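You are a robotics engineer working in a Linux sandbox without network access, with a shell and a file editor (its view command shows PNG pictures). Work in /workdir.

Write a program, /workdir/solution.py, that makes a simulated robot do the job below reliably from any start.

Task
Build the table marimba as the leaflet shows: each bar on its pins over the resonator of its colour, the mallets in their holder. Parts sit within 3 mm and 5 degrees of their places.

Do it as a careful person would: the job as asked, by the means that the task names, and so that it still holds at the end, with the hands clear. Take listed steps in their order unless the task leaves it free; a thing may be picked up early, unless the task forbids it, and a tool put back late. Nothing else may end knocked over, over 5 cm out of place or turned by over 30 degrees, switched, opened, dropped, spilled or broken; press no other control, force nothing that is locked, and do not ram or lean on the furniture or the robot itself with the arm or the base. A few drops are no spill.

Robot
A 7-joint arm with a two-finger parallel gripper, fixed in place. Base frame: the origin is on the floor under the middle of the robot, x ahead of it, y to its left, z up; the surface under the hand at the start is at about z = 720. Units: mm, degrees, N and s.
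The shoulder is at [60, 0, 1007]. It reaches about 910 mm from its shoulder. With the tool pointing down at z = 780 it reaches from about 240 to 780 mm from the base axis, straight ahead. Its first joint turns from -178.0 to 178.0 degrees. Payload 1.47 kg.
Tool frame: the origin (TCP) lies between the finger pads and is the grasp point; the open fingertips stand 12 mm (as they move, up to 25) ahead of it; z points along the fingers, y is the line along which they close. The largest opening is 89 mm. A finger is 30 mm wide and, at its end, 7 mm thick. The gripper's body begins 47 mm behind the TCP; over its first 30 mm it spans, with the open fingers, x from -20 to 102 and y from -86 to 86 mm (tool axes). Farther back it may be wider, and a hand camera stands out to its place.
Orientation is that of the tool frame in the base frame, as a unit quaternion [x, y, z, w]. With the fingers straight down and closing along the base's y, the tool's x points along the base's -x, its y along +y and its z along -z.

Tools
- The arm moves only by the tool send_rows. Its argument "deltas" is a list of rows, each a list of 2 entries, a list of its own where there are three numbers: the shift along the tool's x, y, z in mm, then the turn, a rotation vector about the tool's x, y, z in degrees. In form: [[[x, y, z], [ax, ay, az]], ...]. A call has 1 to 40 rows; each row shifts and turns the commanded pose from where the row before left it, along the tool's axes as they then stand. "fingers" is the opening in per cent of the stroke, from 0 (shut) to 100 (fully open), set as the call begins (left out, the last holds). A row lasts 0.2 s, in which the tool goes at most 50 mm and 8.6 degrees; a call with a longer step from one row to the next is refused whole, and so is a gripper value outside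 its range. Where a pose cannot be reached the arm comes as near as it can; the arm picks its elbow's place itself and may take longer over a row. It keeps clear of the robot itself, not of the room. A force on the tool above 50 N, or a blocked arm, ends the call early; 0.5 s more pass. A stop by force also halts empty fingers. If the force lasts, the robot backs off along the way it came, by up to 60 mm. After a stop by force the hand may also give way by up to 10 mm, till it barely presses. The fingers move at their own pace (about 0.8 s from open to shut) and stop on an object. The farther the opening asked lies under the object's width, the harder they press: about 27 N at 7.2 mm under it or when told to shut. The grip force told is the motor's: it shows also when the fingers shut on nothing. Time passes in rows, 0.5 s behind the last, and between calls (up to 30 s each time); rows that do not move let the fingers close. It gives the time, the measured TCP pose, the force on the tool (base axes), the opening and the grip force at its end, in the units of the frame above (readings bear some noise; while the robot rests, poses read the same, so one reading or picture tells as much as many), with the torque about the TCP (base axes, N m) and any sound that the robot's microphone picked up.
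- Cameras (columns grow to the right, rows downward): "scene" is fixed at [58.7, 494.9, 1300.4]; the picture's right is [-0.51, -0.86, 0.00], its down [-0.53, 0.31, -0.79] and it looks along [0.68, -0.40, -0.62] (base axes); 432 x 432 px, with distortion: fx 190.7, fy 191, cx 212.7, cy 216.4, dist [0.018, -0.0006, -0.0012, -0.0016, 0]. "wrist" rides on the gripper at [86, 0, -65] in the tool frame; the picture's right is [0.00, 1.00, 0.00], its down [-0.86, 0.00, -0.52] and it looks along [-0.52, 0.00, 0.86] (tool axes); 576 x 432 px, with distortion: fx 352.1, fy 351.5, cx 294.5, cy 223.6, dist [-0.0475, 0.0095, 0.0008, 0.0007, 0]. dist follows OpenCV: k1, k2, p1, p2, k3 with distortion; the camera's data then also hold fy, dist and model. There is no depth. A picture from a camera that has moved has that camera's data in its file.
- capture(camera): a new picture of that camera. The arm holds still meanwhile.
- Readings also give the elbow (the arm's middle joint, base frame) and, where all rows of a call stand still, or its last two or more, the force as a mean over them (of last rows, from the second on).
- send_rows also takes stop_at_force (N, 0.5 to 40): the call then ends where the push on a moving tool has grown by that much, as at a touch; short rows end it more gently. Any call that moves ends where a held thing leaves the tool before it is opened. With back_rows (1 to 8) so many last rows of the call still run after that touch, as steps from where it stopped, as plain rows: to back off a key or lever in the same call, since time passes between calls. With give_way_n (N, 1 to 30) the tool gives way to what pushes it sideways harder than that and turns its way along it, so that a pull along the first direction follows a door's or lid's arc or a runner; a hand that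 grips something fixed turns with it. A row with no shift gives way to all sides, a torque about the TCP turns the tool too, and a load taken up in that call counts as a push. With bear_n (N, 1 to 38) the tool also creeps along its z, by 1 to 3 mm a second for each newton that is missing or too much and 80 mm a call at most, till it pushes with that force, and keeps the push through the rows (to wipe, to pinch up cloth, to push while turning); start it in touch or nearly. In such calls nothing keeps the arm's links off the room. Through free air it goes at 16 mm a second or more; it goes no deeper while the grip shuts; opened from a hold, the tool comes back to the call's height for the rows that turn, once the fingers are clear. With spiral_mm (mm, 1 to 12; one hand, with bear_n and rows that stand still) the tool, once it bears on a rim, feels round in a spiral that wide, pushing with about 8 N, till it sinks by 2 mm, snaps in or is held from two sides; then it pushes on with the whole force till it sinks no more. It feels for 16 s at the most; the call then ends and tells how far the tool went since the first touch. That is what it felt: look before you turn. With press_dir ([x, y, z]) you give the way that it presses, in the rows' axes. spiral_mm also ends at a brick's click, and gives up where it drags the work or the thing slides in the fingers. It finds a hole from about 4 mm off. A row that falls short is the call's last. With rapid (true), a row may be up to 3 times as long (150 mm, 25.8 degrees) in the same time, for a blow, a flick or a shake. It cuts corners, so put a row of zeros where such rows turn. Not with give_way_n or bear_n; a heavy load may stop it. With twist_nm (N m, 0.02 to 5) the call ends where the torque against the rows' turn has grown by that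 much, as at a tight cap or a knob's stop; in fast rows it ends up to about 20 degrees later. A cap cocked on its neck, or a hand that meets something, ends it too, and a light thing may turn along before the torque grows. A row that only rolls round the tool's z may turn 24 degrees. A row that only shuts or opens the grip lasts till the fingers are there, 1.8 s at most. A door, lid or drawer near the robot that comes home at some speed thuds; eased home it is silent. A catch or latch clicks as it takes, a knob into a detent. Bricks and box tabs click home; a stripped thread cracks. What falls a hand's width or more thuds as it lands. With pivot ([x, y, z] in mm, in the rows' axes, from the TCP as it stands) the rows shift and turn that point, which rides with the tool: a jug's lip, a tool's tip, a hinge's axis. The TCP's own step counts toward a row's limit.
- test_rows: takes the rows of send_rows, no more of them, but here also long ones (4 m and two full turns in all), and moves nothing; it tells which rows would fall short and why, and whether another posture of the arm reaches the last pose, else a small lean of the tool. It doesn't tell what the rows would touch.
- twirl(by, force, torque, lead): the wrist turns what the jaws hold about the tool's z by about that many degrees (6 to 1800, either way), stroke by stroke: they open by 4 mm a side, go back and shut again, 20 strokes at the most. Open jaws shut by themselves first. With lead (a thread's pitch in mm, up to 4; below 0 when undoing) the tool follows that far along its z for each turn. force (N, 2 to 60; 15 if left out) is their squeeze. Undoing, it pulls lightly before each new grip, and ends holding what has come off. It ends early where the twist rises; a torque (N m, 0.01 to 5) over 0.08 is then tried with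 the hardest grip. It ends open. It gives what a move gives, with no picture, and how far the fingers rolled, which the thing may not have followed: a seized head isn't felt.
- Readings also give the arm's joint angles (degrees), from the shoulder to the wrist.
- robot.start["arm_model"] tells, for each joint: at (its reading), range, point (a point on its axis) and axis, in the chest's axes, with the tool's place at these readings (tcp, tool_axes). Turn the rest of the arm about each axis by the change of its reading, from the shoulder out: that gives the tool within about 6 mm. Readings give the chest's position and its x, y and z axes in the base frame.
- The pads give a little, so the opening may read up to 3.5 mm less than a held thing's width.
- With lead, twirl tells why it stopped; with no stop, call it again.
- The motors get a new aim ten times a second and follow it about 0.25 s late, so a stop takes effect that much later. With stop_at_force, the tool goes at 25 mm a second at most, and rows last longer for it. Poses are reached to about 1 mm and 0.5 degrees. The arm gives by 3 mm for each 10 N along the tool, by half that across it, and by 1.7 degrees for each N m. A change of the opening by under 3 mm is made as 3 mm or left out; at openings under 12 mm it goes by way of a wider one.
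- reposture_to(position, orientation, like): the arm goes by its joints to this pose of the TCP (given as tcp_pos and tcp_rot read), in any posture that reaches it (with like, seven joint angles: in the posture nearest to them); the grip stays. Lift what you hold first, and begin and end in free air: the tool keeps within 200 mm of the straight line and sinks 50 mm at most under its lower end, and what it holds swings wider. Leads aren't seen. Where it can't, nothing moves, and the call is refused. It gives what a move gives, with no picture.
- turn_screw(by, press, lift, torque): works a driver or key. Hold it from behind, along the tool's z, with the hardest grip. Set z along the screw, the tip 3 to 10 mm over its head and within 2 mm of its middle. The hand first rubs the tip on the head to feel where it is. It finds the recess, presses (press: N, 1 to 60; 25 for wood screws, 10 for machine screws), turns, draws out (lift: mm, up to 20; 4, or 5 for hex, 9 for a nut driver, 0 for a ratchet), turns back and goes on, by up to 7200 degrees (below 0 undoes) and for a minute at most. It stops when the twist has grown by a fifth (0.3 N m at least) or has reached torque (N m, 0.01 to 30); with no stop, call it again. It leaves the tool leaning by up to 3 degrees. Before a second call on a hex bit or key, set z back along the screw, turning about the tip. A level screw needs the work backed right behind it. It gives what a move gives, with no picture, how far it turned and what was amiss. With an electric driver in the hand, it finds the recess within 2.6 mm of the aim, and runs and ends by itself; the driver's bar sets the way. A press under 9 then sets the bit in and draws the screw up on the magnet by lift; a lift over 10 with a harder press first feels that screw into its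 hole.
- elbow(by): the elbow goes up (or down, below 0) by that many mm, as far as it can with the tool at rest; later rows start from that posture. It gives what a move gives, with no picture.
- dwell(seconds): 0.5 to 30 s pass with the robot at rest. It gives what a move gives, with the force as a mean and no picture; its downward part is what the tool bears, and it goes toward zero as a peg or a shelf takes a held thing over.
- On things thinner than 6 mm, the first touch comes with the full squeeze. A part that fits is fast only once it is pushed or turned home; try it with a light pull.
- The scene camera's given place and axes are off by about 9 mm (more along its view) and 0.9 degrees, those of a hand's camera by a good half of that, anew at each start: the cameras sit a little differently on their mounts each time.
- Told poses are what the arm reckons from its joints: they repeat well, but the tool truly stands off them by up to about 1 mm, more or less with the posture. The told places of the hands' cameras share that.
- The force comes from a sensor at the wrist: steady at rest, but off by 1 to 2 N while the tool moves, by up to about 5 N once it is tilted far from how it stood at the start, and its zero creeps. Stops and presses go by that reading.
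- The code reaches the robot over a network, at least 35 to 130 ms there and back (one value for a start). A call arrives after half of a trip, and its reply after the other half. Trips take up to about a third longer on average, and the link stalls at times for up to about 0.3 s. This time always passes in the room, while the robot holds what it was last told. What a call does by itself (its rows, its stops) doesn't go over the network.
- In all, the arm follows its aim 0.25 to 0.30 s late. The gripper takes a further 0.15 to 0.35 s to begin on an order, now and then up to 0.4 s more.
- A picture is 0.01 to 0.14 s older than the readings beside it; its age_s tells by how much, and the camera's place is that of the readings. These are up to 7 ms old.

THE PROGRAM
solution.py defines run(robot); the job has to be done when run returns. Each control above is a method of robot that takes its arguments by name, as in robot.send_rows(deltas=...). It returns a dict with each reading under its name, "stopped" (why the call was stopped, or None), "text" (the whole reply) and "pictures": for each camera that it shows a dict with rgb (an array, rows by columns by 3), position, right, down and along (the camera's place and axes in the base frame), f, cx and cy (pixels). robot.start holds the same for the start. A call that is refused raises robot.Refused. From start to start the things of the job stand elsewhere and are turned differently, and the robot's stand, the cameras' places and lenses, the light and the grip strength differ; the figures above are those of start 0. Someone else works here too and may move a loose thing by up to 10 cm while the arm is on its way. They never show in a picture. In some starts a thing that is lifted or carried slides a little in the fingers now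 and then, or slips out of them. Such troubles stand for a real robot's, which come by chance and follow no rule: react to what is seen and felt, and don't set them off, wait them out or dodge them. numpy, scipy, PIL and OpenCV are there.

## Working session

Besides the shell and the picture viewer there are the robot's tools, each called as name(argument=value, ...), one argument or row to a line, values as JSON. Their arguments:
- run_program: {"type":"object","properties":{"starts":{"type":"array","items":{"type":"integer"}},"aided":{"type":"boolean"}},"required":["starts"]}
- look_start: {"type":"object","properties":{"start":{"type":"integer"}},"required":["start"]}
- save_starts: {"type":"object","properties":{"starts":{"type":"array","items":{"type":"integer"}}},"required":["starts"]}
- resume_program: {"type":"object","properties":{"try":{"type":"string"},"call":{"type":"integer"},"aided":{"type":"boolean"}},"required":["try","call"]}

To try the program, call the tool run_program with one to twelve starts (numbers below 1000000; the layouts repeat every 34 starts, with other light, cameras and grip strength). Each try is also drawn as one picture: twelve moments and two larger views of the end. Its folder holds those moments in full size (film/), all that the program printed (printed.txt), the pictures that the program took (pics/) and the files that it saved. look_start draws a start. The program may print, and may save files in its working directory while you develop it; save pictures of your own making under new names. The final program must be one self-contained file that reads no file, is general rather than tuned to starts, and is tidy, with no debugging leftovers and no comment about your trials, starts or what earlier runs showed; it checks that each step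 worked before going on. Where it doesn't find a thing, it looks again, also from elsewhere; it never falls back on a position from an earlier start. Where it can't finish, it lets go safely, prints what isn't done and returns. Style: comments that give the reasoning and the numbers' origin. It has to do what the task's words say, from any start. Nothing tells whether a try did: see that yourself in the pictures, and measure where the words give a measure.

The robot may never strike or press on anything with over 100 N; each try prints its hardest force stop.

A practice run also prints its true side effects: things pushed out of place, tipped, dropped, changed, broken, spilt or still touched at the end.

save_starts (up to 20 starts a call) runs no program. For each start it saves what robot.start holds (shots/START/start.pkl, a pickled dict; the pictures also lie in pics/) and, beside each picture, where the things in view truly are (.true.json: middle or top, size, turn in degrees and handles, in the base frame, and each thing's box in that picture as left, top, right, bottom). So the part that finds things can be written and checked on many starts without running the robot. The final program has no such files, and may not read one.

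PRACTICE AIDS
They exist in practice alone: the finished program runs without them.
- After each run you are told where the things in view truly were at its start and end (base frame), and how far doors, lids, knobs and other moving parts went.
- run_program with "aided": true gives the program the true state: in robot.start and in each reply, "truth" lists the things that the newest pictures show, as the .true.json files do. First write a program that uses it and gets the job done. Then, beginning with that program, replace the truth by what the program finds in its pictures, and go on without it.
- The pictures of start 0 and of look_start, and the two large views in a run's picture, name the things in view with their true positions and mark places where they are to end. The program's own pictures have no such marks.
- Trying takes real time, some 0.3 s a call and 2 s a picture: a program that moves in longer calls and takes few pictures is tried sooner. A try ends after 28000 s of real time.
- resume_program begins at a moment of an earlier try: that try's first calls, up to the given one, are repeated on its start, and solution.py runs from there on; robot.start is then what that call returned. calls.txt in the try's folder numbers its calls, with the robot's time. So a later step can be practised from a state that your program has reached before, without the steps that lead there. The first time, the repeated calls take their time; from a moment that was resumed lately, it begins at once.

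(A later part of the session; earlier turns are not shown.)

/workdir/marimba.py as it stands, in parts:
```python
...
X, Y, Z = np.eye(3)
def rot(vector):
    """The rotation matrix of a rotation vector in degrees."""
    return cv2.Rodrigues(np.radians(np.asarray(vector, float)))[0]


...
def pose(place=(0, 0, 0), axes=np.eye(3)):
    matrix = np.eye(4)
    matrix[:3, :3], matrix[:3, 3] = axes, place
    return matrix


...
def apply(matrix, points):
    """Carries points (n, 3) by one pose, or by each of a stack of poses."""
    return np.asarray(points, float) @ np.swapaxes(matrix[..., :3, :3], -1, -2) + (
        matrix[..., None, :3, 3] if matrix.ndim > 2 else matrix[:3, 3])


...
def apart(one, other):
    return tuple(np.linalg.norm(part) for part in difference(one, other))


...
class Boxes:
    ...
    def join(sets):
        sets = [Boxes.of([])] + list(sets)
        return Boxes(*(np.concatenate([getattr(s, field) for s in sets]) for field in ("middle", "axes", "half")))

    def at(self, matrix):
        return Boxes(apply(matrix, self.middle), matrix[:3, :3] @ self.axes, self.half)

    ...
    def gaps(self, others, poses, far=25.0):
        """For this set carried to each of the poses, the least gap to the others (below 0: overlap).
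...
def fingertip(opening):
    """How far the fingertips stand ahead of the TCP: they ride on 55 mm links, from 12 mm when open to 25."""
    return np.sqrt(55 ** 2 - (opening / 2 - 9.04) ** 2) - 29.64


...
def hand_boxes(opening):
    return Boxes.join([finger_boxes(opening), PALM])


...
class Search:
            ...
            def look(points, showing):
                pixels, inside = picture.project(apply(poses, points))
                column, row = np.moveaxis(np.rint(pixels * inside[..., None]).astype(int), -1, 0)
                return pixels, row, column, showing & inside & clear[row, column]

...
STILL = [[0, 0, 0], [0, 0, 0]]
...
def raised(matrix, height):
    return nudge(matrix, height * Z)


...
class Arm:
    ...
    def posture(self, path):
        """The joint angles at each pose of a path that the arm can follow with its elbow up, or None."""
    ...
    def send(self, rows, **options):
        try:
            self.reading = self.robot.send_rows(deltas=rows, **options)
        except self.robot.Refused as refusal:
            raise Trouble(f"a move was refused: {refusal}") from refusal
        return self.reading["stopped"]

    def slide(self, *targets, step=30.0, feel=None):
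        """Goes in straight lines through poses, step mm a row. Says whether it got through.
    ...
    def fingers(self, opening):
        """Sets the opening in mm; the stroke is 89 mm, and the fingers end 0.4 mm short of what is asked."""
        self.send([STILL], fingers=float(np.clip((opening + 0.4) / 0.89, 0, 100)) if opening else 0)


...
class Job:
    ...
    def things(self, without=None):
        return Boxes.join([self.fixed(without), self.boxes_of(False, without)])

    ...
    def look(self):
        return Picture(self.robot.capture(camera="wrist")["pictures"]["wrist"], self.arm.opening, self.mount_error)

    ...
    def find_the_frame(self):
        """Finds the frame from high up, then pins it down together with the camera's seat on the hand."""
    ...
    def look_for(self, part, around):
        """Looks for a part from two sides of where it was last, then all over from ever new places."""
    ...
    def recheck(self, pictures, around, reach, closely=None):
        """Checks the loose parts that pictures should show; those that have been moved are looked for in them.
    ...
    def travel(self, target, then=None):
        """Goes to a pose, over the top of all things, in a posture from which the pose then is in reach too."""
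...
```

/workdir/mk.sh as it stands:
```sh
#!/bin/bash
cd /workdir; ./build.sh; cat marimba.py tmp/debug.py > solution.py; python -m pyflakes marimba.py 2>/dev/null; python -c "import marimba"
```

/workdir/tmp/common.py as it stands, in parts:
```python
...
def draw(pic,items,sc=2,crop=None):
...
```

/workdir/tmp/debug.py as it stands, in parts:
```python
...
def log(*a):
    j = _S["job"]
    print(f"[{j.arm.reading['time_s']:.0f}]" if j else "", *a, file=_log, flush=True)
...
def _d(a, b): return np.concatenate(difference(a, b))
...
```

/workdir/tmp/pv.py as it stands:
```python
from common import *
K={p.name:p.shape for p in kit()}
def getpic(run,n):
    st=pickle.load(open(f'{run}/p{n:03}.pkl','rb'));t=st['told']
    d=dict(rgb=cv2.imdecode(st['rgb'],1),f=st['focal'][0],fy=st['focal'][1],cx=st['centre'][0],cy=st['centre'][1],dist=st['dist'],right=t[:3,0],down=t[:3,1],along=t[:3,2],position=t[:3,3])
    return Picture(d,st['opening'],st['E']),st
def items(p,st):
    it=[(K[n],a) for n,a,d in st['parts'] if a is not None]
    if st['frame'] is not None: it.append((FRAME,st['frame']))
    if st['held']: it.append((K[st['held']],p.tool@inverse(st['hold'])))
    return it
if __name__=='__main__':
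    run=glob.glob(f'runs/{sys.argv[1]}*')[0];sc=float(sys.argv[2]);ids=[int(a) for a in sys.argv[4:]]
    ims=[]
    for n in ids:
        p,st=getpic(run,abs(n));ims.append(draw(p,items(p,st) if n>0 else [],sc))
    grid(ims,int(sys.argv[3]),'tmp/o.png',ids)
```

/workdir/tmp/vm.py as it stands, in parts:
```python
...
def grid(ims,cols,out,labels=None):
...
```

```bash
cd /workdir && cat > tmp/sl.py <<'EOF'
import glob,re,sys,numpy as np
for d in sorted(sum((glob.glob(f'runs/{a}*') for a in sys.argv[1:]),[])):
    try: L=open(d+'/log.txt').read().splitlines()
    except: continue
    cur='';out=[];tt=0;n=0
    for l in L:
        l=re.sub(' +',' ',l);t=int(l[1:l.index(']')]) if l.startswith('[') else 0
        if ' cost ' in l: cur=l.split('] ')[1].split(' [')[0]+' '+re.search(r'w\d+/\d+ tilt \S+',l).group(0)+l[l.index(' hold')+5:]; tt=None
        if 'took:' in l: tt=t;n+=1
        if 'held: change' in l:
            v=np.array(l[l.index('change [')+8:l.index('] edges')].split(),float)
            if np.linalg.norm(v[:3])>2.5 or np.linalg.norm(v[3:])>3: out.append(f'  {t} (#{n} +{t-tt}) slide {cur} {v.round(1).tolist()}')
        if re.search(r'! (take|put) .*slipped',l): out.append(f'  {t} (#{n} +{t-tt if tt else "lift"}) SLIP {cur}')
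    print(d[5:]);print('\n'.join(out)) if out else 0
EOF
python tmp/sl.py 019 014 013 012
```

```text
012_start20
  293 (#8 +6) slide GREEN RESONATOR w32/46 tilt 0/0 [ 0. 0. 18.92] [3.1, 0.0, -4.4, 0.2, 1.1, -0.2]
  574 (#16 +5) slide TEAL BAR w28/42 tilt 11/0 [18. 0. 24.14] [-2.2, 0.4, 1.3, 0.1, -1.8, -0.1]
  677 (#20 +7) slide MALLET w24/38 tilt 1/0 [ 0. 0. 11.28] [-3.1, 0.4, 3.5, -1.8, -2.6, -0.2]
  751 (#22 +4) slide MALLET w24/38 tilt 2/0 [ 0. 0. 11.28] [-5.4, 1.0, 1.3, -1.5, 2.3, -1.5]
  797 (#22 +50) slide MALLET w24/38 tilt 2/0 [ 0. 0. 11.28] [9.2, -0.4, -11.6, 0.5, -0.4, -0.1]
  798 (#22 +51) slide MALLET w24/38 tilt 2/0 [ 0. 0. 11.28] [4.5, 0.1, -4.2, 0.2, 0.7, -0.1]
  827 (#22 +80) slide MALLET w24/38 tilt 2/0 [ 0. 0. 11.28] [-2.8, 0.0, 1.7, -0.1, 7.9, -0.1]
013_start20
013_start25
  228 (#6 +6) slide BLUE RESONATOR w32/46 tilt 0/0 [ 0. 0. 15.92] [1.9, -0.0, 3.6, 0.4, 1.2, 0.4]
  340 (#9 +4) slide RAIL w14/28 tilt 0/0 [ 0. 0. 24.32] [-1.1, 0.1, 4.2, 0.1, 0.0, -0.3]
  599 (#18 +6) slide MALLET w24/38 tilt 2/0 [ 0. 0. 11.28] [-1.8, -0.3, 2.2, -1.0, -0.9, 0.1]
013_start3
  72 (#1 +6) slide ORANGE RESONATOR w32/46 tilt 0/0 [ 0. 0. 15.92] [1.4, 0.2, 2.9, 0.4, 0.3, 1.2]
  132 (#3 +6) slide TEAL RESONATOR w32/46 tilt 0/0 [ 0. 0. 15.92] [2.0, -0.0, -2.0, -0.8, 1.4, 0.4]
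  162 (#4 +5) slide BLUE RESONATOR w32/46 tilt 0/0 [ 0. 0. 15.92] [2.6, 0.1, -2.0, -0.2, 1.7, -0.2]
  343 (#8 +2) SLIP YELLOW RESONATOR w26/40 tilt 15/10 [-23.62 -0. -59.27]
014_start20
014_start26
  581 (#16 +6) slide PURPLE BAR w28/42 tilt 2/10 [ 4.54 0. 25.74] [0.1, -0.0, 2.8, -0.1, 1.6, -0.0]
  678 (#18 +16) slide MALLET w24/38 tilt 2/0 [ 0. 0. 11.28] [-1.4, 0.0, 2.3, -1.3, -1.3, -0.0]
  756 (#19 +6) slide MALLET w24/38 tilt 0/0 [ 0. 0. 11.28] [1.3, 0.2, -2.2, 0.0, -0.6, 0.0]
  818 (#19 +68) slide MALLET w24/38 tilt 0/0 [ 0. 0. 11.28] [-5.1, -0.4, 4.2, -2.1, 0.9, 0.0]
014_start3
  157 (#4 +5) SLIP BLUE RESONATOR w32/46 tilt 0/0 [ 0. 0. 15.92]
  455 (#13 +4) slide RAIL w14/28 tilt 10/10 [11.55 0. 25.2 ] [0.7, 0.3, 3.6, -0.3, 0.3, 0.2]
  564 (#17 +1) SLIP YELLOW BAR w28/42 tilt 6/0 [18. 0. 24.14]
  760 (#23 +5) slide MALLET w24/38 tilt 2/0 [ 0. 0. 11.28] [-3.2, 0.7, 2.7, -2.0, 0.2, 0.0]
  805 (#24 +16) slide MALLET w24/38 tilt 0/0 [ 0. 0. 11.28] [-4.5, 0.4, 3.1, -0.5, 0.2, -0.0]
019_start10
019_start12
019_start13
  439 (#10 +0) SLIP RAIL w14/28 tilt 10/10 [-11.55 0. 25.2 ]
019_start14
019_start18
  63 (#1 +5) slide RED RESONATOR w32/46 tilt 0/0 [ 0. 0. 15.92] [1.0, -0.1, 4.3, 0.1, -0.5, -0.3]
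  159 (#4 +6) slide TEAL RESONATOR w32/46 tilt 0/0 [ 0. 0. 15.92] [0.4, 0.2, 3.3, -1.5, -0.5, -0.1]
  282 (#7 +lift) SLIP YELLOW RESONATOR w32/46 tilt 47/40 [-19.45 0. 6.29]
  323 (#8 +8) slide YELLOW RESONATOR w32/46 tilt 47/40 [-19.45 0. 6.29] [1.9, -0.0, -0.7, -0.1, -4.2, 0.1]
  404 (#10 +7) slide RAIL w14/28 tilt 10/10 [-11.55 0. 25.2 ] [-0.1, -0.7, 3.9, 0.2, 0.2, -0.3]
019_start19
  334 (#9 +5) slide PANEL w6/20 tilt 10/10 [-4.35 0. 24.65] [0.4, 0.4, 2.5, 0.2, 2.0, -0.1]
019_start2
  62 (#1 +1) SLIP ORANGE RESONATOR w32/46 tilt 0/0 [ 0. 0. 15.92]
  240 (#7 +6) slide RED RESONATOR w26/40 tilt 4/10 [-18.93 0. -51.34] [-0.7, -0.8, 8.9, 1.4, 1.1, 0.2]
  545 (#16 +1) SLIP YELLOW BAR w28/42 tilt 3/10 [-3.84 0. 21.8 ]
  610 (#18 +4) slide YELLOW BAR w28/42 tilt 4/10 [-4.54 0. 25.74] [-0.2, 0.3, 3.3, 0.0, 0.3, -0.2]
  735 (#22 +4) slide MALLET w24/38 tilt 0/0 [ 0. 0. 11.28] [3.1, 0.5, 0.0, -0.7, -0.5, 0.0]
019_start22
  63 (#1 +6) slide ORANGE RESONATOR w32/46 tilt 0/0 [ 0. 0. 15.92] [2.6, 0.2, -6.4, 0.2, 0.2, -0.2]
  167 (#2 +4) slide GREEN RESONATOR w32/46 tilt 0/0 [ 0. 0. 15.92] [3.0, -0.6, -6.5, -0.7, 0.0, 0.2]
  198 (#3 +6) slide TEAL RESONATOR w32/46 tilt 0/0 [ 0. 0. 15.92] [4.3, 0.1, -6.8, 1.0, -0.2, 0.1]
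  233 (#4 +6) slide BLUE RESONATOR w32/46 tilt 0/0 [ 0. 0. 15.92] [3.0, -0.5, -6.5, -0.6, -0.2, 0.2]
  262 (#5 +4) slide PURPLE RESONATOR w32/46 tilt 0/0 [ 0. 0. 15.92] [3.6, 0.3, -6.4, 0.6, -0.6, -0.1]
  294 (#6 +7) slide RED RESONATOR w26/40 tilt 2/0 [-19.22 0. -55. ] [3.6, 0.1, -6.9, 0.4, 0.1, 0.3]
  350 (#7 +5) slide YELLOW RESONATOR w32/46 tilt 11/0 [ 0. 0. 15.92] [2.8, -0.4, -5.8, 0.1, -0.3, 0.1]
  383 (#8 +5) slide RED RESONATOR w32/46 tilt 38/50 [-16.79 0. 8.09] [4.9, -0.2, -6.4, -0.1, -0.3, 0.0]
  508 (#10 +6) slide RAIL w14/28 tilt 10/10 [-11.55 0. 25.2 ] [3.1, 0.0, -6.0, -0.1, -0.3, 0.2]
  611 (#11 +6) slide RAIL w14/28 tilt 10/10 [-11.55 0. 25.2 ] [2.8, 0.9, -4.9, -0.6, 0.4, 0.1]
  728 (#12 +6) slide RAIL w14/28 tilt 10/10 [-11.55 0. 25.2 ] [3.6, -0.1, -6.2, 0.0, -0.2, -0.1]
  828 (#13 +4) slide RAIL w14/28 tilt 14/10 [28.45 0. 25.2 ] [2.8, -0.1, -6.4, -0.2, -0.3, 0.3]
  921 (#14 +4) slide RAIL w14/28 tilt 10/10 [-4.22 0. 23.95] [2.7, -0.3, -6.3, -0.2, -0.4, -0.0]
019_start4
  58 (#0 +lift) SLIP ORANGE RESONATOR w32/46 tilt 0/0 [ 0. 0. 15.92]
  494 (#13 +lift) SLIP GREEN BAR w28/42 tilt 10/10 [ 3.84 0. 21.8 ]
  590 (#16 +4) slide BLUE BAR w28/42 tilt 0/0 [43. 0. 24.14] [-0.2, 0.5, 2.6, -0.2, 2.7, 0.1]
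019_start6
  125 (#2 +lift) SLIP YELLOW RESONATOR w32/46 tilt 0/0 [ 0. 0. 15.92]
  204 (#5 +6) slide PURPLE RESONATOR w32/46 tilt 0/0 [ 0. 0. 15.92] [-1.8, 0.3, 5.3, -0.0, 1.2, -0.1]
  208 (#5 +10) SLIP PURPLE RESONATOR w32/46 tilt 0/0 [ 0. 0. 15.92]
019_start7
019_start9
  267 (#8 +1) SLIP RED RESONATOR w32/46 tilt 38/50 [-14.59 0. 15.38]
  344 (#9 +lift) SLIP PANEL w6/20 tilt 10/10 [ 4.35 0. 24.65]
```

```bash
cd /workdir && export OMP_NUM_THREADS=1 OPENBLAS_NUM_THREADS=1 && grep -n -B4 "prepare the hand" runs/019_start6/log.txt | grep "pic\|prepare" | cut -c1-70 | head -24; grep -n -B4 "prepare the hand" runs/019_start14/log.txt | grep "pic\|prepare" | cut -c1-70 | head -8;  grep -n -B4 "prepare the hand" runs/019_start13/log.txt | grep "pic\|prepare" | cut -c1-70 | head -8; grep -n -B4 "prepare the hand" runs/019_start19/log.txt | grep "pic\|prepare" | cut -c1-70 | head -8
```

```text
76:[219]   ! prepare the hand finds no room to take the yellow resonat
113-[344]   pic 44 lag [ 0.86 -0.56  0.77  0.04 -0.08  0.19] q [-14. -
114-[349]   pic 45 lag [ 1.01  0.69 -0.02 -0.13 -0.16  0.08] q [ -31. 
116:[349]   ! prepare the hand finds no room to take the purple resona
126-[366]   pic 49 lag [ 1.65 -0.36 -0.19  0.13 -0.05  0.03] q [ 34. -
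127-[371]   pic 50 lag [ 0.89  0.34 -0.48  0.03 -0.1   0.24] q [ 24. -
129:[371]   ! prepare the hand finds no room to take the yellow resona
139-[387]   pic 52 lag [ 0.64  0.55  0.07 -0.11 -0.26 -0.07] q [ -25. 
141:[387]   ! prepare the hand finds no room to take the purple resona
151-[405]   pic 56 lag [0.84 0.82 0.37 0.07 0.02 0.16] q [ 34. -10.   
152-[410]   pic 57 lag [ 0.59  0.51 -0.4  -0.02 -0.18  0.08] q [ 25. -
154:[410]   ! prepare the hand finds no room to take the yellow resona
164-[426]   pic 59 lag [ 0.78  0.49 -0.54  0.14 -0.06 -0.2 ] q [ -25. 
166:[426]   ! prepare the hand finds no room to take the purple resona
64-[221]   pic 27 lag [ 0.31 -0.05  0.18  0.02 -0.16  0.18] q [ -5.  1
66:[221]   ! prepare the hand finds no room to take the red resonator
77-[236]   pic 31 lag [0.75 0.47 0.56 0.12 0.26 0.09] q [ 35.  -2.   7
78-[242]   pic 32 lag [ 0.7  -0.04  0.06 -0.05  0.07 -0.14] q [  37.  
80:[242]   ! prepare the hand finds no room to take the red resonator
91-[257]   pic 36 lag [ 0.65 -1.06  0.32  0.02  0.   -0.24] q [ 34.  -
92-[264]   pic 37 lag [ 0.42  0.18  0.1   0.1   0.05 -0.08] q [  36.  
94:[264]   ! prepare the hand finds no room to take the red resonator
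193-[523]   pic 77 lag [ 0.23  0.96 -0.32 -0.12 -0.01  0.05] q [  2. -
194-[528]   pic 78 lag [ 0.18  0.85 -0.59  0.19  0.   -0.08] q [-10. -
196:[528]   ! prepare the hand finds no room to take the rail
202-[542]   pic 82 lag [ 0.28  0.72 -0.07 -0.16 -0.12 -0.2 ] q [ 16. -
203-[546]   pic 83 lag [ 0.44  0.35 -0.9   0.2   0.04  0.1 ] q [  4. -
205:[546]   ! prepare the hand finds no room to take the rail
210-[638]   pic 78 lag [ 0.22 -0.28 -0.71 -0.01  0.23  0.04] q [-61.  
211-[643]   pic 79 lag [ 0.72 -0.53 -0.08 -0.13 -0.17  0.05] q [ -64. 
213:[643]   ! prepare the hand finds no room to take the teal bar
```

```bash
cd /workdir && export OMP_NUM_THREADS=1 OPENBLAS_NUM_THREADS=1 && cat > tmp/mv.py <<'EOF'
"""mv.py scale cols run:pic ... (pictures from several runs)"""
from pv import *
ims=[];ids=[]
for a in sys.argv[3:]:
    r,n=a.split(':');n=int(n);run=glob.glob(f'/workdir/runs/{r}')[0]
    p,st=getpic(run,abs(n));ims.append(draw(p,items(p,st) if n>0 else [],float(sys.argv[1])));ids.append(a)
grid(ims,int(sys.argv[2]),'/workdir/tmp/o.png',ids)
EOF
python tmp/mv.py 1 3 019_start6:49 019_start6:50 019_start6:45 019_start14:32 019_start13:78 019_start19:79
```

```text
(no output)
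```

View /workdir/tmp/o.png

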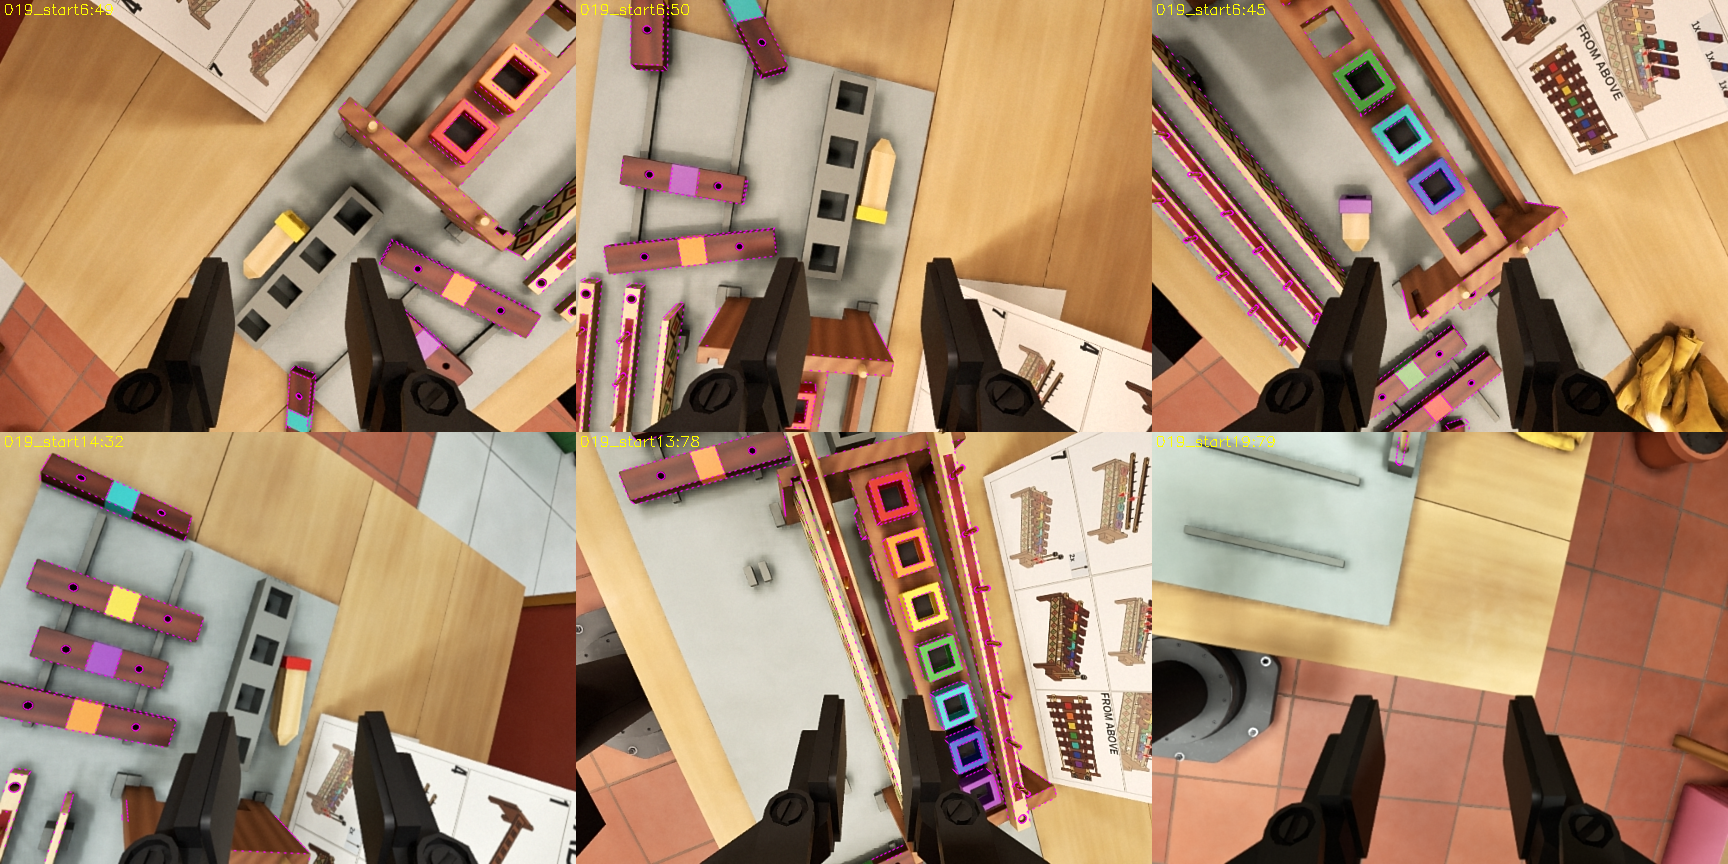

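```bash
cd /workdir && export OMP_NUM_THREADS=1 OPENBLAS_NUM_THREADS=1 && cat > tmp/x1.py <<'EOF'
def _exp(self):
    self.find_the_frame()
    part=[p for p in self.parts if p.name=="red resonator"][0]
    arm=self.arm
    arm.fingers(0)
    for force,way in ((3,(1,0,0)),(6,(0,1,0)),(2,(1,0,0))):
        self.look_for(part,np.array([642,368,743.]))
        log("AT",part.at[:3,3],part.at[:3,2])
        mid=apply(part.at,-40*Z); top=mid+14.5*Z
        for yaw in (90,-90,60,120,0):
            tool=pose(top,rot(yaw*Z)@rot(180*X))@pose(-fingertip(0)*Z)
            g=hand_boxes(0).gaps(self.things(part),tool)[0]
            if g>-1 and arm.posture([tool]) is not None: break
        log("yaw",yaw,g)
        self.travel(raised(tool,60),tool)
        self.look()
        arm.slide(raised(tool,8),step=15); arm.slide(raised(tool,-4),step=2,feel=2)
        log("touch",_d(tool,arm.tool),arm.reading["force"])
        step=(np.array(way)*2.5@arm.aim[:3,:3]).tolist()
        r=arm.send([STILL]*2+[[step,[0,0,0]]]*8,bear_n=force,press_dir=(-Z@arm.aim[:3,:3]).tolist())
        log("dragged",r,_d(tool,arm.tool),arm.reading["force"],arm.reading["text"][:300])
        arm.aim=arm.tool
        arm.slide(raised(arm.aim,60)); self.look()
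        part.at=None
    self.look_for(part,np.array([642,368,743.]))
    log("AT",part.at[:3,3],part.at[:3,2])
Job.build=_exp
EOF
python tmp/res.py 019_start14 30 tmp/x1.py
```

```text
019_start14 call 137
```

resume_program(
  try="019_start14",
  call=137,
)

```text
start 14: the program ran to its end; ended at 314 s after 44 calls; force stops 0; side effects: none; picture: runs/020_start14/film.png
truly, at the start (base frame, mm): red resonator middle [642.0, 368.0, 743.0], turned -170.0 degrees; red marimba bar middle [443.0, -250.0, 742.0], turned -90.0 degrees; orange marimba bar middle [443.0, 305.0, 742.0], turned -90.0 degrees; yellow resonator middle [657.0, 503.0, 773.0], turned -58.0 degrees; yellow marimba bar middle [443.0, 415.0, 742.0], turned -90.0 degrees; green resonator middle [590.0, -305.0, 769.0], turned -90.0 degrees; green marimba bar middle [443.0, -195.0, 742.0], turned -90.0 degrees; teal resonator middle [590.0, 305.0, 765.0], turned -90.0 degrees; teal marimba bar middle [412.0, 513.0, 732.0], turned 91.0 degrees; blue marimba bar middle [377.0, -333.0, 735.0], turned 60.0 degrees; purple resonator middle [590.0, 415.0, 757.0], turned -90.0 degrees; purple marimba bar middle [443.0, 360.0, 742.0], turned -90.0 degrees; inlaid front panel middle [451.0, 60.0, 753.0], turned -90.0 degrees; pin rail middle [407.0, 60.0, 745.0], turned -90.0 degrees; marimba mallet middle [590.0, -365.0, 808.0], turned -90.0 degrees; pin rail middle [365.0, 60.0, 745.0], turned -90.0 degrees
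truly, at the end (base frame, mm): red resonator middle [652.0, 316.0, 743.0], turned -171.0 degrees; red marimba bar middle [443.0, -250.0, 742.0], turned -90.0 degrees; orange resonator middle [575.0, 155.0, 809.0], turned 0.0 degrees; orange marimba bar middle [443.0, 305.0, 742.0], turned -90.0 degrees; yellow resonator middle [575.0, 110.0, 813.0], turned 0.0 degrees; yellow marimba bar middle [443.0, 415.0, 742.0], turned -90.0 degrees; green resonator middle [575.0, 65.0, 817.0], turned 90.0 degrees; green marimba bar middle [443.0, -195.0, 742.0], turned -90.0 degrees; teal resonator middle [576.0, 20.0, 821.0], turned -90.0 degrees; teal marimba bar middle [412.0, 514.0, 732.0], turned 91.0 degrees; blue resonator middle [575.0, -25.0, 825.0], turned -180.0 degrees; blue marimba bar middle [377.0, -333.0, 735.0], turned 60.0 degrees; purple resonator middle [575.0, -70.0, 829.0], turned -180.0 degrees; purple marimba bar middle [443.0, 360.0, 742.0], turned -90.0 degrees; inlaid front panel middle [451.0, 60.0, 753.0], turned -90.0 degrees; pin rail middle [407.0, 60.0, 745.0], turned -90.0 degrees
Not done: red resonator, panel, rail, rail, red bar, orange bar, yellow bar, green bar, teal bar, blue bar, purple bar, mallet, mallet
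```

```bash
cd /workdir && export OMP_NUM_THREADS=1 OPENBLAS_NUM_THREADS=1 && cut -c1-260 runs/020_start14/log.txt | sed 's/  */ /g'; cat > tmp/mv0.py <<'EOF'
from pv import *
EOF
python tmp/mv.py 0.8 4 020_start14:-3 020_start14:-4 020_start14:-7 020_start14:-8 020_start14:-11 020_start14:-12
```

```text
[238] pic 1 lag [ 1. -0.76 0.17 -0.04 0.19 -0.01] q [ 34. -2. 5. 119. -38. 42. 114.]
[243] pic 2 lag [ 0.94 -0.2 -0.27 -0.12 0.16 -0.06] q [ 36. -3. -6. 122. 36. 37. -106.]
[243] located; missing []
[243] AT [636. 420.95 742.95] [-0.17 0.99 0.03]
[243] yaw 90 17.18996503629048
[249] pic 3 lag [ 0.23 0.37 0.38 -0.05 0.03 0.18] q [ 34. 56. -1. 53. 1. 71. -57.]
[252] touch [-0.61 0.18 1.35 -0. 0. 0.16] [-0.1, -0.1, 0.4]
[255] dragged None [19.89 0.08 -1.25 -0.16 0. 0.16] [0.0, -0.2, 0.0] time_s: 254.8
tcp_pos: [662.5, 381.6, 779.7]
tcp_rot: [0.706, 0.708, -0.001, 0.001]
force: [0.0, -0.2, 0.0]
torque: [0.04, -0.01, 0.0]
grip_width: 0.0
grasp_force: 22.7
joint angles: [32.5, 66.4, -0.4, 44.4, 0.3, 69.2, -57.9]
elbow: [304.0, 155.1, 1076.0]
joints allow a turn about the tool's z of: [
[256] pic 4 lag [ 0.84 -0.46 0.17 0.15 -0.03 0.04] q [ 32. 63. -0. 40. 0. 76. -58.]
[262] pic 5 lag [ 0.73 0.3 -0.09 0. 0.13 -0.04] q [ 38. -2. 0. 119. -39. 42. 114.]
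[267] pic 6 lag [ 0.45 -0.3 0.37 -0.15 0.02 0.11] q [ 39. -3. -10. 122. 35. 37. -106.]
[267] located; missing []
[267] AT [635.48 420.7 744.54] [-0.16 0.99 0.04]
[267] yaw 90 16.62602062424671
[272] pic 7 lag [ 0.32 -0.3 -1.48 0.19 0.14 0.36] q [ 33. 55. 0. 55. 0. 70. -57.]
[275] touch [-0.05 0.14 4.05 0.16 0. 0.32] [-0.5, -0.1, 0.6]
[278] dragged None [ -0.05 20.34 -11.75 0.16 0. 0.32] [-0.1, -0.1, 0.0] time_s: 277.6
tcp_pos: [642.0, 401.6, 770.5]
tcp_rot: [0.705, 0.709, 0.001, -0.001]
force: [-0.1, -0.1, 0.0]
torque: [0.01, -0.03, 0.0]
grip_width: 0.0
grasp_force: 22.6
joint angles: [34.3, 64.1, 0.5, 50.3, -0.3, 65.5, -55.6]
elbow: [296.1, 162.1, 1088.0]
joints allow a turn about the tool's z of: 
[279] pic 8 lag [ 0.88 -0.12 -0.26 -0.22 0.18 -0.47] q [ 34. 61. 1. 46. -1. 73. -55.]
[284] pic 9 lag [ 0.27 -0.23 0.35 0.12 0.24 0.14] q [ 40. -2. -1. 119. -38. 42. 114.]
[290] pic 10 lag [ 0.46 0.2 -0.42 -0.14 0.01 0.09] q [ 41. -3. -12. 122. 35. 36. -106.]
[290] located; missing []
[290] AT [643.82 368.79 745.23] [-0.16 0.99 0.04]
[290] yaw 90 23.213804552645495
[295] pic 11 lag [1.78 0.32 1.56 0.09 0.08 0. ] q [ 29. 49. -0. 65. 0. 66. -61.]
[299] touch [ 0.47 -0.14 -0.55 0.08 0.08 -0.08] [-0.6, -0.2, 0.8]
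[302] dragged None [19.87 0.06 -1.95 0.08 0.08 -0.08] [-0.2, -0.2, 0.0] time_s: 301.5
tcp_pos: [670.1, 329.4, 780.8]
tcp_rot: [0.708, 0.707, 0.0, -0.001]
force: [-0.2, -0.2, 0.0]
torque: [0.02, -0.07, 0.0]
grip_width: 0.0
grasp_force: 22.8
joint angles: [28.2, 58.5, 0.3, 58.7, -0.2, 62.8, -61.5]
elbow: [304.0, 131.0, 1115.0]
joints allow a turn about the tool's z of: [2
[302] pic 12 lag [ 0.56 0.56 -0.29 0.01 0.01 0.06] q [ 28. 55. 1. 56. -0. 70. -61.]
[308] pic 13 lag [-0.01 -0.07 0.44 -0.05 -0.05 -0.11] q [ 39. -2. -0. 119. -39. 42. 115.]
[313] pic 14 lag [ 0.34 0.47 0.2 -0.16 -0. -0.13] q [ 40. -3. -11. 122. 35. 36. -106.]
[313] located; missing []
[313] AT [644.13 368.66 745.23] [-0.16 0.99 0.04]
[313] cpu 5 pictures 14
```

View /workdir/tmp/o.png

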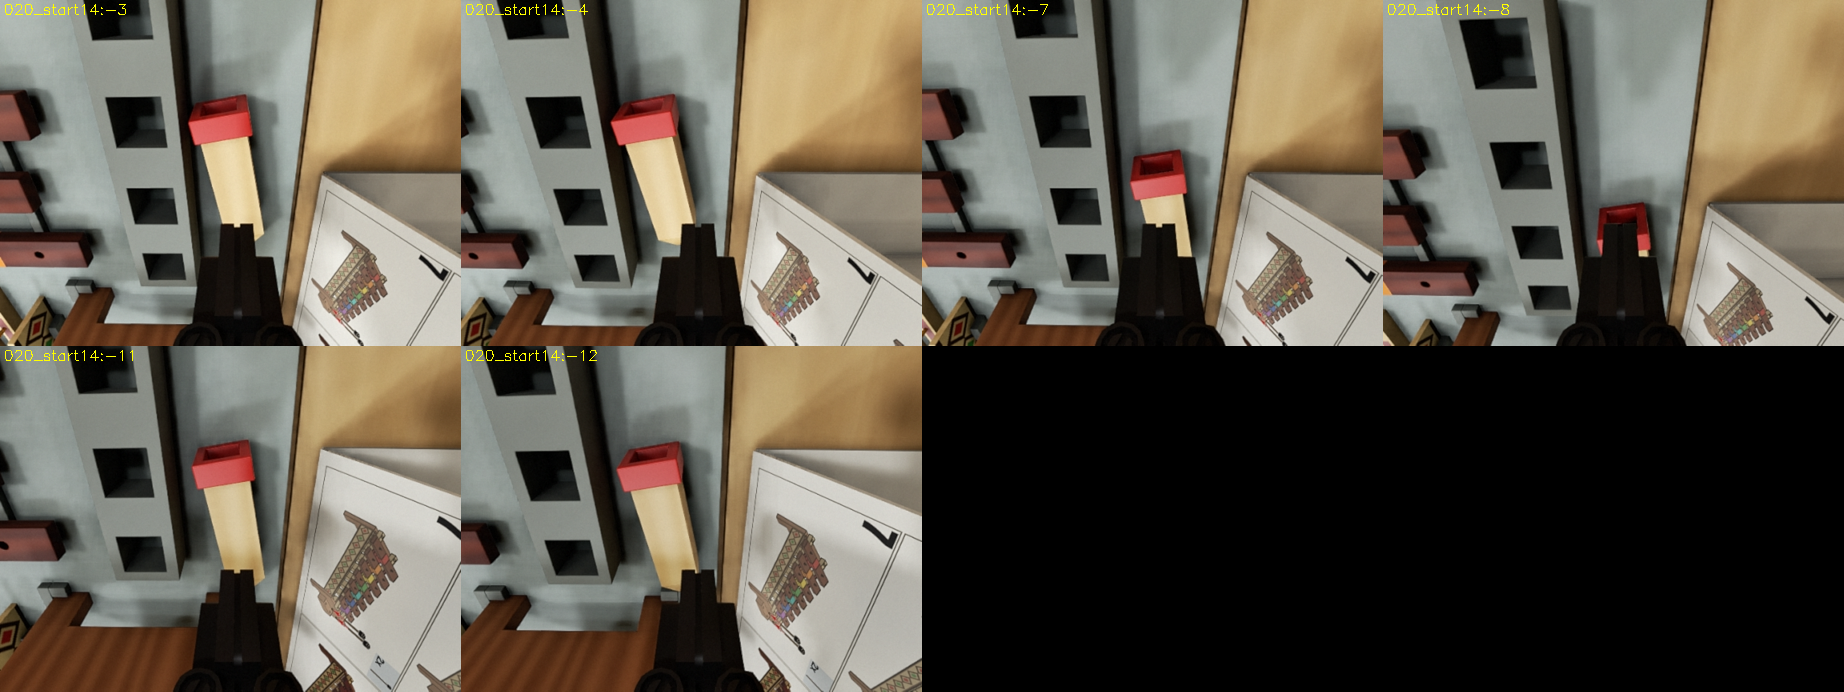

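```bash
cd /workdir && export OMP_NUM_THREADS=1 OPENBLAS_NUM_THREADS=1 && cat > tmp/x1.py <<'EOF'
def _exp(self):
    self.find_the_frame()
    part=[p for p in self.parts if p.name=="red resonator"][0]
    arm=self.arm
    arm.fingers(0)
    for force,way,lean in ((6,(1,0,0),0),(10,(0,1,0),0),(6,(1,0,0),25)):
      for _ in range(2):
        self.look_for(part,np.array([642,368,743.]))
        log("AT",part.at[:3,3],part.at[:3,2])
        mid=apply(part.at,-40*Z); top=mid+13*Z
        tool=pose(top,rot(90*Z)@rot(180*X)@rot(lean*Y))@pose(-fingertip(0)*Z)
        self.travel(raised(tool,60),tool)
        was=part.at
        self.recheck([self.look()],mid,200,part)
        if part.at is not None and apart(was,part.at)[0]<4: break
      if 1:
        arm.slide(raised(tool,10),step=15); arm.slide(raised(tool,-6),step=2,feel=5)
        log("touch",_d(tool,arm.tool),arm.reading["force"])
        step=(np.array(way)*2@arm.aim[:3,:3]).tolist()
        for k in range(2):
            r=arm.send([STILL]*3+[[step,[0,0,0]]]*3,bear_n=force,press_dir=(-Z@arm.aim[:3,:3]).tolist())
            log("dragged",r,_d(tool,arm.tool),arm.reading["force"])
        arm.aim=arm.tool
        arm.slide(raised(arm.aim,60)); self.look()
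        part.at=None
    self.look_for(part,np.array([642,368,743.]))
    log("AT",part.at[:3,3],part.at[:3,2])
Job.build=_exp
EOF
python tmp/res.py 019_start14 30 tmp/x1.py
```

```text
019_start14 call 137
```

resume_program(
  try="019_start14",
  call=137,
)

```text
start 14: the program ran to its end; ended at 322 s after 50 calls; force stops 1, the hardest at 50 N; side effects: none; picture: runs/021_start14/film.png
truly, at the start (base frame, mm): red resonator middle [642.0, 368.0, 743.0], turned -170.0 degrees; red marimba bar middle [443.0, -250.0, 742.0], turned -90.0 degrees; orange marimba bar middle [443.0, 305.0, 742.0], turned -90.0 degrees; yellow resonator middle [657.0, 503.0, 773.0], turned -58.0 degrees; yellow marimba bar middle [443.0, 415.0, 742.0], turned -90.0 degrees; green resonator middle [590.0, -305.0, 769.0], turned -90.0 degrees; green marimba bar middle [443.0, -195.0, 742.0], turned -90.0 degrees; teal resonator middle [590.0, 305.0, 765.0], turned -90.0 degrees; teal marimba bar middle [412.0, 513.0, 732.0], turned 91.0 degrees; blue marimba bar middle [377.0, -333.0, 735.0], turned 60.0 degrees; purple resonator middle [590.0, 415.0, 757.0], turned -90.0 degrees; purple marimba bar middle [443.0, 360.0, 742.0], turned -90.0 degrees; inlaid front panel middle [451.0, 60.0, 753.0], turned -90.0 degrees; pin rail middle [407.0, 60.0, 745.0], turned -90.0 degrees; marimba mallet middle [590.0, -365.0, 808.0], turned -90.0 degrees; pin rail middle [365.0, 60.0, 745.0], turned -90.0 degrees
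truly, at the end (base frame, mm): red resonator middle [652.0, 316.0, 743.0], turned -169.0 degrees; red marimba bar middle [443.0, -250.0, 742.0], turned -90.0 degrees; orange resonator middle [575.0, 155.0, 809.0], turned 0.0 degrees; orange marimba bar middle [443.0, 305.0, 742.0], turned -90.0 degrees; yellow resonator middle [575.0, 110.0, 813.0], turned 0.0 degrees; yellow marimba bar middle [443.0, 415.0, 742.0], turned -90.0 degrees; green resonator middle [575.0, 65.0, 817.0], turned 90.0 degrees; green marimba bar middle [443.0, -195.0, 742.0], turned -90.0 degrees; teal resonator middle [575.0, 20.0, 821.0], turned -90.0 degrees; teal marimba bar middle [412.0, 514.0, 732.0], turned 91.0 degrees; blue resonator middle [575.0, -25.0, 825.0], turned -180.0 degrees; blue marimba bar middle [377.0, -333.0, 735.0], turned 60.0 degrees; purple resonator middle [575.0, -70.0, 829.0], turned -180.0 degrees; purple marimba bar middle [443.0, 360.0, 742.0], turned -90.0 degrees; inlaid front panel middle [451.0, 60.0, 753.0], turned -90.0 degrees; pin rail middle [407.0, 60.0, 745.0], turned -90.0 degrees
Not done: red resonator, panel, rail, rail, red bar, orange bar, yellow bar, green bar, teal bar, blue bar, purple bar, mallet, mallet
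```

```bash
cd /workdir && grep -v " pic " runs/021_start14/log.txt | cut -c1-160 | sed 's/  */ /g'
```

```text
[244] located; missing []
[244] AT [635.75 420.96 743.96] [-0.17 0.98 0.04]
[254] touch [ 0.44 -0.38 2.3 0.08 -0.08 0.16] [-0.3, -0.2, 0.6]
[256] dragged None [ 7.34 1.12 4.4 0.41 -0.24 0.32] [-1.6, -1.5, 7.1]
[258] stop: stopped in row 6: the force on the tool passed its limit at 50 N (the readings are from after the stop); the commanded pose is now the measured on
[258] dragged stopped in row 6: the force on the tool passed its limit at 50 N (the readings are from after the stop); the commanded pose is now the measured on
[269] located; missing []
[269] AT [635.93 420.87 743.8 ] [-0.17 0.99 0.03]
[274] located; missing []
[274] AT [641.34 379.3 745.23] [-0.18 0.98 0.04]
[276] located; missing []
[280] touch [ 0.37 0.02 4.44 0.08 -0.08 0. ] [-0.5, -0.4, 0.9]
[282] dragged None [ 1.77 5.12 4.24 0.16 -0.32 0. ] [-3.2, -4.8, 9.4]
[284] dragged None [ 2.17 9.92 4.54 0.08 -0.41 0. ] [-2.9, -6.1, 10.7]
[287] ! travel a move was cut short
[297] located; missing []
[297] AT [643.37 368.08 745.23] [-0.19 0.98 0.04]
[306] touch [ 3.91 -2.42 18.15 -1.82 -0.83 -0.76] [-0.1, 0.0, 0.5]
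[307] dragged None [10.41 -2.22 17.55 -2.16 -1.09 -1.07] [-3.8, -1.0, 6.0]
[309] dragged None [16.01 -2.42 17.75 -2.24 -0.98 -1.21] [-3.3, -0.8, 6.9]
[322] located; missing []
[322] AT [643.36 368.07 745.23] [-0.19 0.98 0.04]
[322] cpu 6 pictures 15
```

```bash
cd /workdir && grep -h "frame \[" runs/019_start*/log.txt | sed 's/  */ /g' | cut -c1-170; ls -d runs/019*; sed -n 1,32p runs/019_start22/log.txt | sed 's/  */ /g' | cut -c1-150
```

```text
[26] frame [575.06 -34.62 720. ] [ 0.04 0.01 -0.06] E [-0.24 6.05 12.57 -0.56 0.72 0.18] leaflet [721.11 -98.69 725.2 ]
[26] frame [574.57 -34.02 719.49] [ 0.03 0.03 -0.01] E [ 2.4 -3.55 4.65 0.28 -0.15 0.44] leaflet [714.08 -49.46 723.9 ]
[24] frame [575.44 -34.75 719.82] [ 0.03 0.01 -0.01] E [ -1.13 3.27 -11.22 0.63 0.25 -0.09] leaflet [732.8 -87.31 724.73]
[29] frame [575.94 65.46 719.34] [0.04 0.02 0.01] E [-0.19 -0.57 5.87 0.28 -0.03 0.33] leaflet [704.44 154.13 724.74]
[25] frame [574.84 -85.1 719.74] [0.02 0. 0.06] E [-0.27 1.08 -1.1 0.34 -0.06 -0.54] leaflet [744.17 -83.85 724.94]
[27] frame [525.41 -35.87 719.1 ] [-0.04 0.03 -0.02] E [ 1.97 4.27 -0.39 0.3 -0.34 -0.08] leaflet [682.57 -73.68 724.07]
[28] frame [575.11 15.44 719.75] [ 0.02 0.02 -0.04] E [ 1.31 -1.02 -5.12 0.15 0.5 0.31] leaflet [712.29 -22.49 724.75]
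[24] frame [525.67 -35.45 719.84] [0.01 0.01 0.05] E [ -0.89 4.9 -20.35 0.28 0.13 -0.11] leaflet [ 687.1 -142.28 724.96]
[26] frame [524.94 15.75 719.23] [0.01 0. 0. ] E [ 1.51 -2.8 -0.58 -0.2 0.09 0.08] leaflet [696.45 0.4 724.15]
[27] frame [474.71 -34.83 720.84] [0.05 0.02 0.03] E [ 2.1 7.6 2.19 0.54 -0.16 -0.21] leaflet [636.38 -15.89 726.22]
[30] frame [524.5 64.73 720.48] [0. 0.02 0.03] E [ 0.98 -4.3 -1.46 0.01 0.53 -0.27] leaflet [675.82 106.95 725.77]
[27] frame [576.15 15.26 720.78] [ 0.01 -0.02 -0.05] E [-5.15 6.51 1.28 -0.12 -0.23 0.06] leaflet [715.73 -42.7 726.62]
runs/019_start10
runs/019_start12
runs/019_start13
runs/019_start14
runs/019_start18
runs/019_start19
runs/019_start2
runs/019_start22
runs/019_start4
runs/019_start6
runs/019_start7
runs/019_start9
[3] pic 1 lag [ 0.69 -1.08 -7.07 0.07 0.18 0.13] q [ -1. -34. 0. 126. 0. 57. -0.]
[6] pic 2 lag [ 0.78 -0.13 -8.02 -0.1 -0.02 0.15] q [ 47. -21. 2. 131. -31. 49. 66.]
[10] pic 3 lag [ 0.68 -2.12 -7.68 -0.08 0.13 0.04] q [ 37. 2. -4. 110. 15. 52. -44.]
[11] pic 4 lag [ 1.53 -4.75 -6.39 0.26 -0.07 -0.13] q [ 15. -9. 0. 118. -4. 65. -73.]
[14] pic 5 lag [ 4.1 -0.53 -6.15 0.03 -0.06 0.04] q [ -19. -12. -2. 121. 24. 75. -165.]
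[18] pic 6 lag [ 0.02 -0.29 -7.66 0.05 -0.07 -0.14] q [ -8. -56. -0. 157. 4. 54. -10.]
[20] pic 7 lag [ 1.52 3.8 -6.46 0.29 0.01 0.01] q [-23. -4. -1. 113. 5. 66. 65.]
[21] pic 8 lag [ 0.08 0.17 -7.73 -0.03 -0.02 -0. ] q [-38. 7. 0. 101. -13. 54. 38.]
[24] pic 9 lag [ 0.94 -0.8 -6.94 0.05 -0.06 -0.13] q [-49. -12. -5. 122. 32. 51. -72.]
[24] frame [525.67 -35.45 719.84] [0.01 0.01 0.05] E [ -0.89 4.9 -20.35 0.28 0.13 -0.11] leaflet [ 687.1 -142.28 724.96]
[24] located; missing []
[24] ORANGE RESONATOR [ 618. -373. 826.] cost 1.8 w32/46 tilt 0/0 drop 0 final True hold [ 0. 0. 15.92]
[50] pic 10 lag [-2.86 -1.39 -7.49 0.15 -0.03 0.21] q [-33. 45. -2. 60. 2. 75. -50.]
[50] approach: moved [-0.34 0.34 -0. 0. 0. -0.02]
[57] took: width 32.1 28.0 F [-0.2, 0.0, -0.7]
[63] pic 11 lag [-2.98 -1.1 -7.08 0.12 -0.08 -0.08] q [ -3. -0. 9. 117. 0. 63. 6.]
[63] held: change [ 2.64 0.2 -6.44 0.23 0.21 -0.17] edges 0.94 paint 0.19 n 80
[69] pic 12 lag [ 0.98 -4.29 -6.93 -0.06 0.06 -0.21] q [ -1. 0. 7. 118. -0. 62. -83.]
[69] held: change [ 0.31 -0.01 -0.07 -0.01 -0.16 -0.01] edges 0.92 paint 0.39 n 80
[76] lowered [ 0.43 2.4 7.28 0.16 0.03 -0.03] F [0.0, 2.7, 0.7] T [0.07, -0.04, 0.03]
[79] pic 13 lag [ 0.61 -4.12 -6.28 0.21 -0.11 0.05] q [ -1. 1. 7. 120. 0. 59. -84.]
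[79] sits orange resonator 1 edges 0.94 n 58 [ 0.45 -1.05 0.01 -0. 0. 0.26]
[79] YELLOW RESONATOR [541. 369. 818.] cost 1.8 w32/46 tilt 0/0 drop 0 final True hold [ 0. 0. 15.92]
[88] pic 14 lag [-2.4 0.31 -5.11 -0.05 0.05 0.12] q [37. 29. 1. 86. -0. 64. 37.]
[91] pic 15 lag [ 1.04 1.08 -7.49 -0.14 -0.13 0.34] q [ 46. 0. -1. 113. -28. 54. 102.]
[96] pic 16 lag [ 2.45 -0.53 -7.13 0.21 -0.05 -0.06] q [ 38. -1. -6. 116. 27. 50. -94.]
[96] located; missing []
[96] YELLOW RESONATOR [541. 369. 818.] cost 1.8 w32/46 tilt 0/0 drop 0 final True hold [ 0. 0. 15.92]
[103] pic 17 lag [-2.63 0.19 -5.19 -0.02 -0.07 0.07] q [38. 29. -1. 87. 1. 64. 37.]
[107] pic 18 lag [ 2.01 1.51 -7.3 0.01 -0.04 -0.03] q [ 45. 0. -1. 113. -28. 55. 102.]
[112] pic 19 lag [ 3. -0.48 -7.45 0.08 0.12 -0.15] q [ 38. -1. -5. 115. 27. 50. -94.]
[112] located; missing []
```

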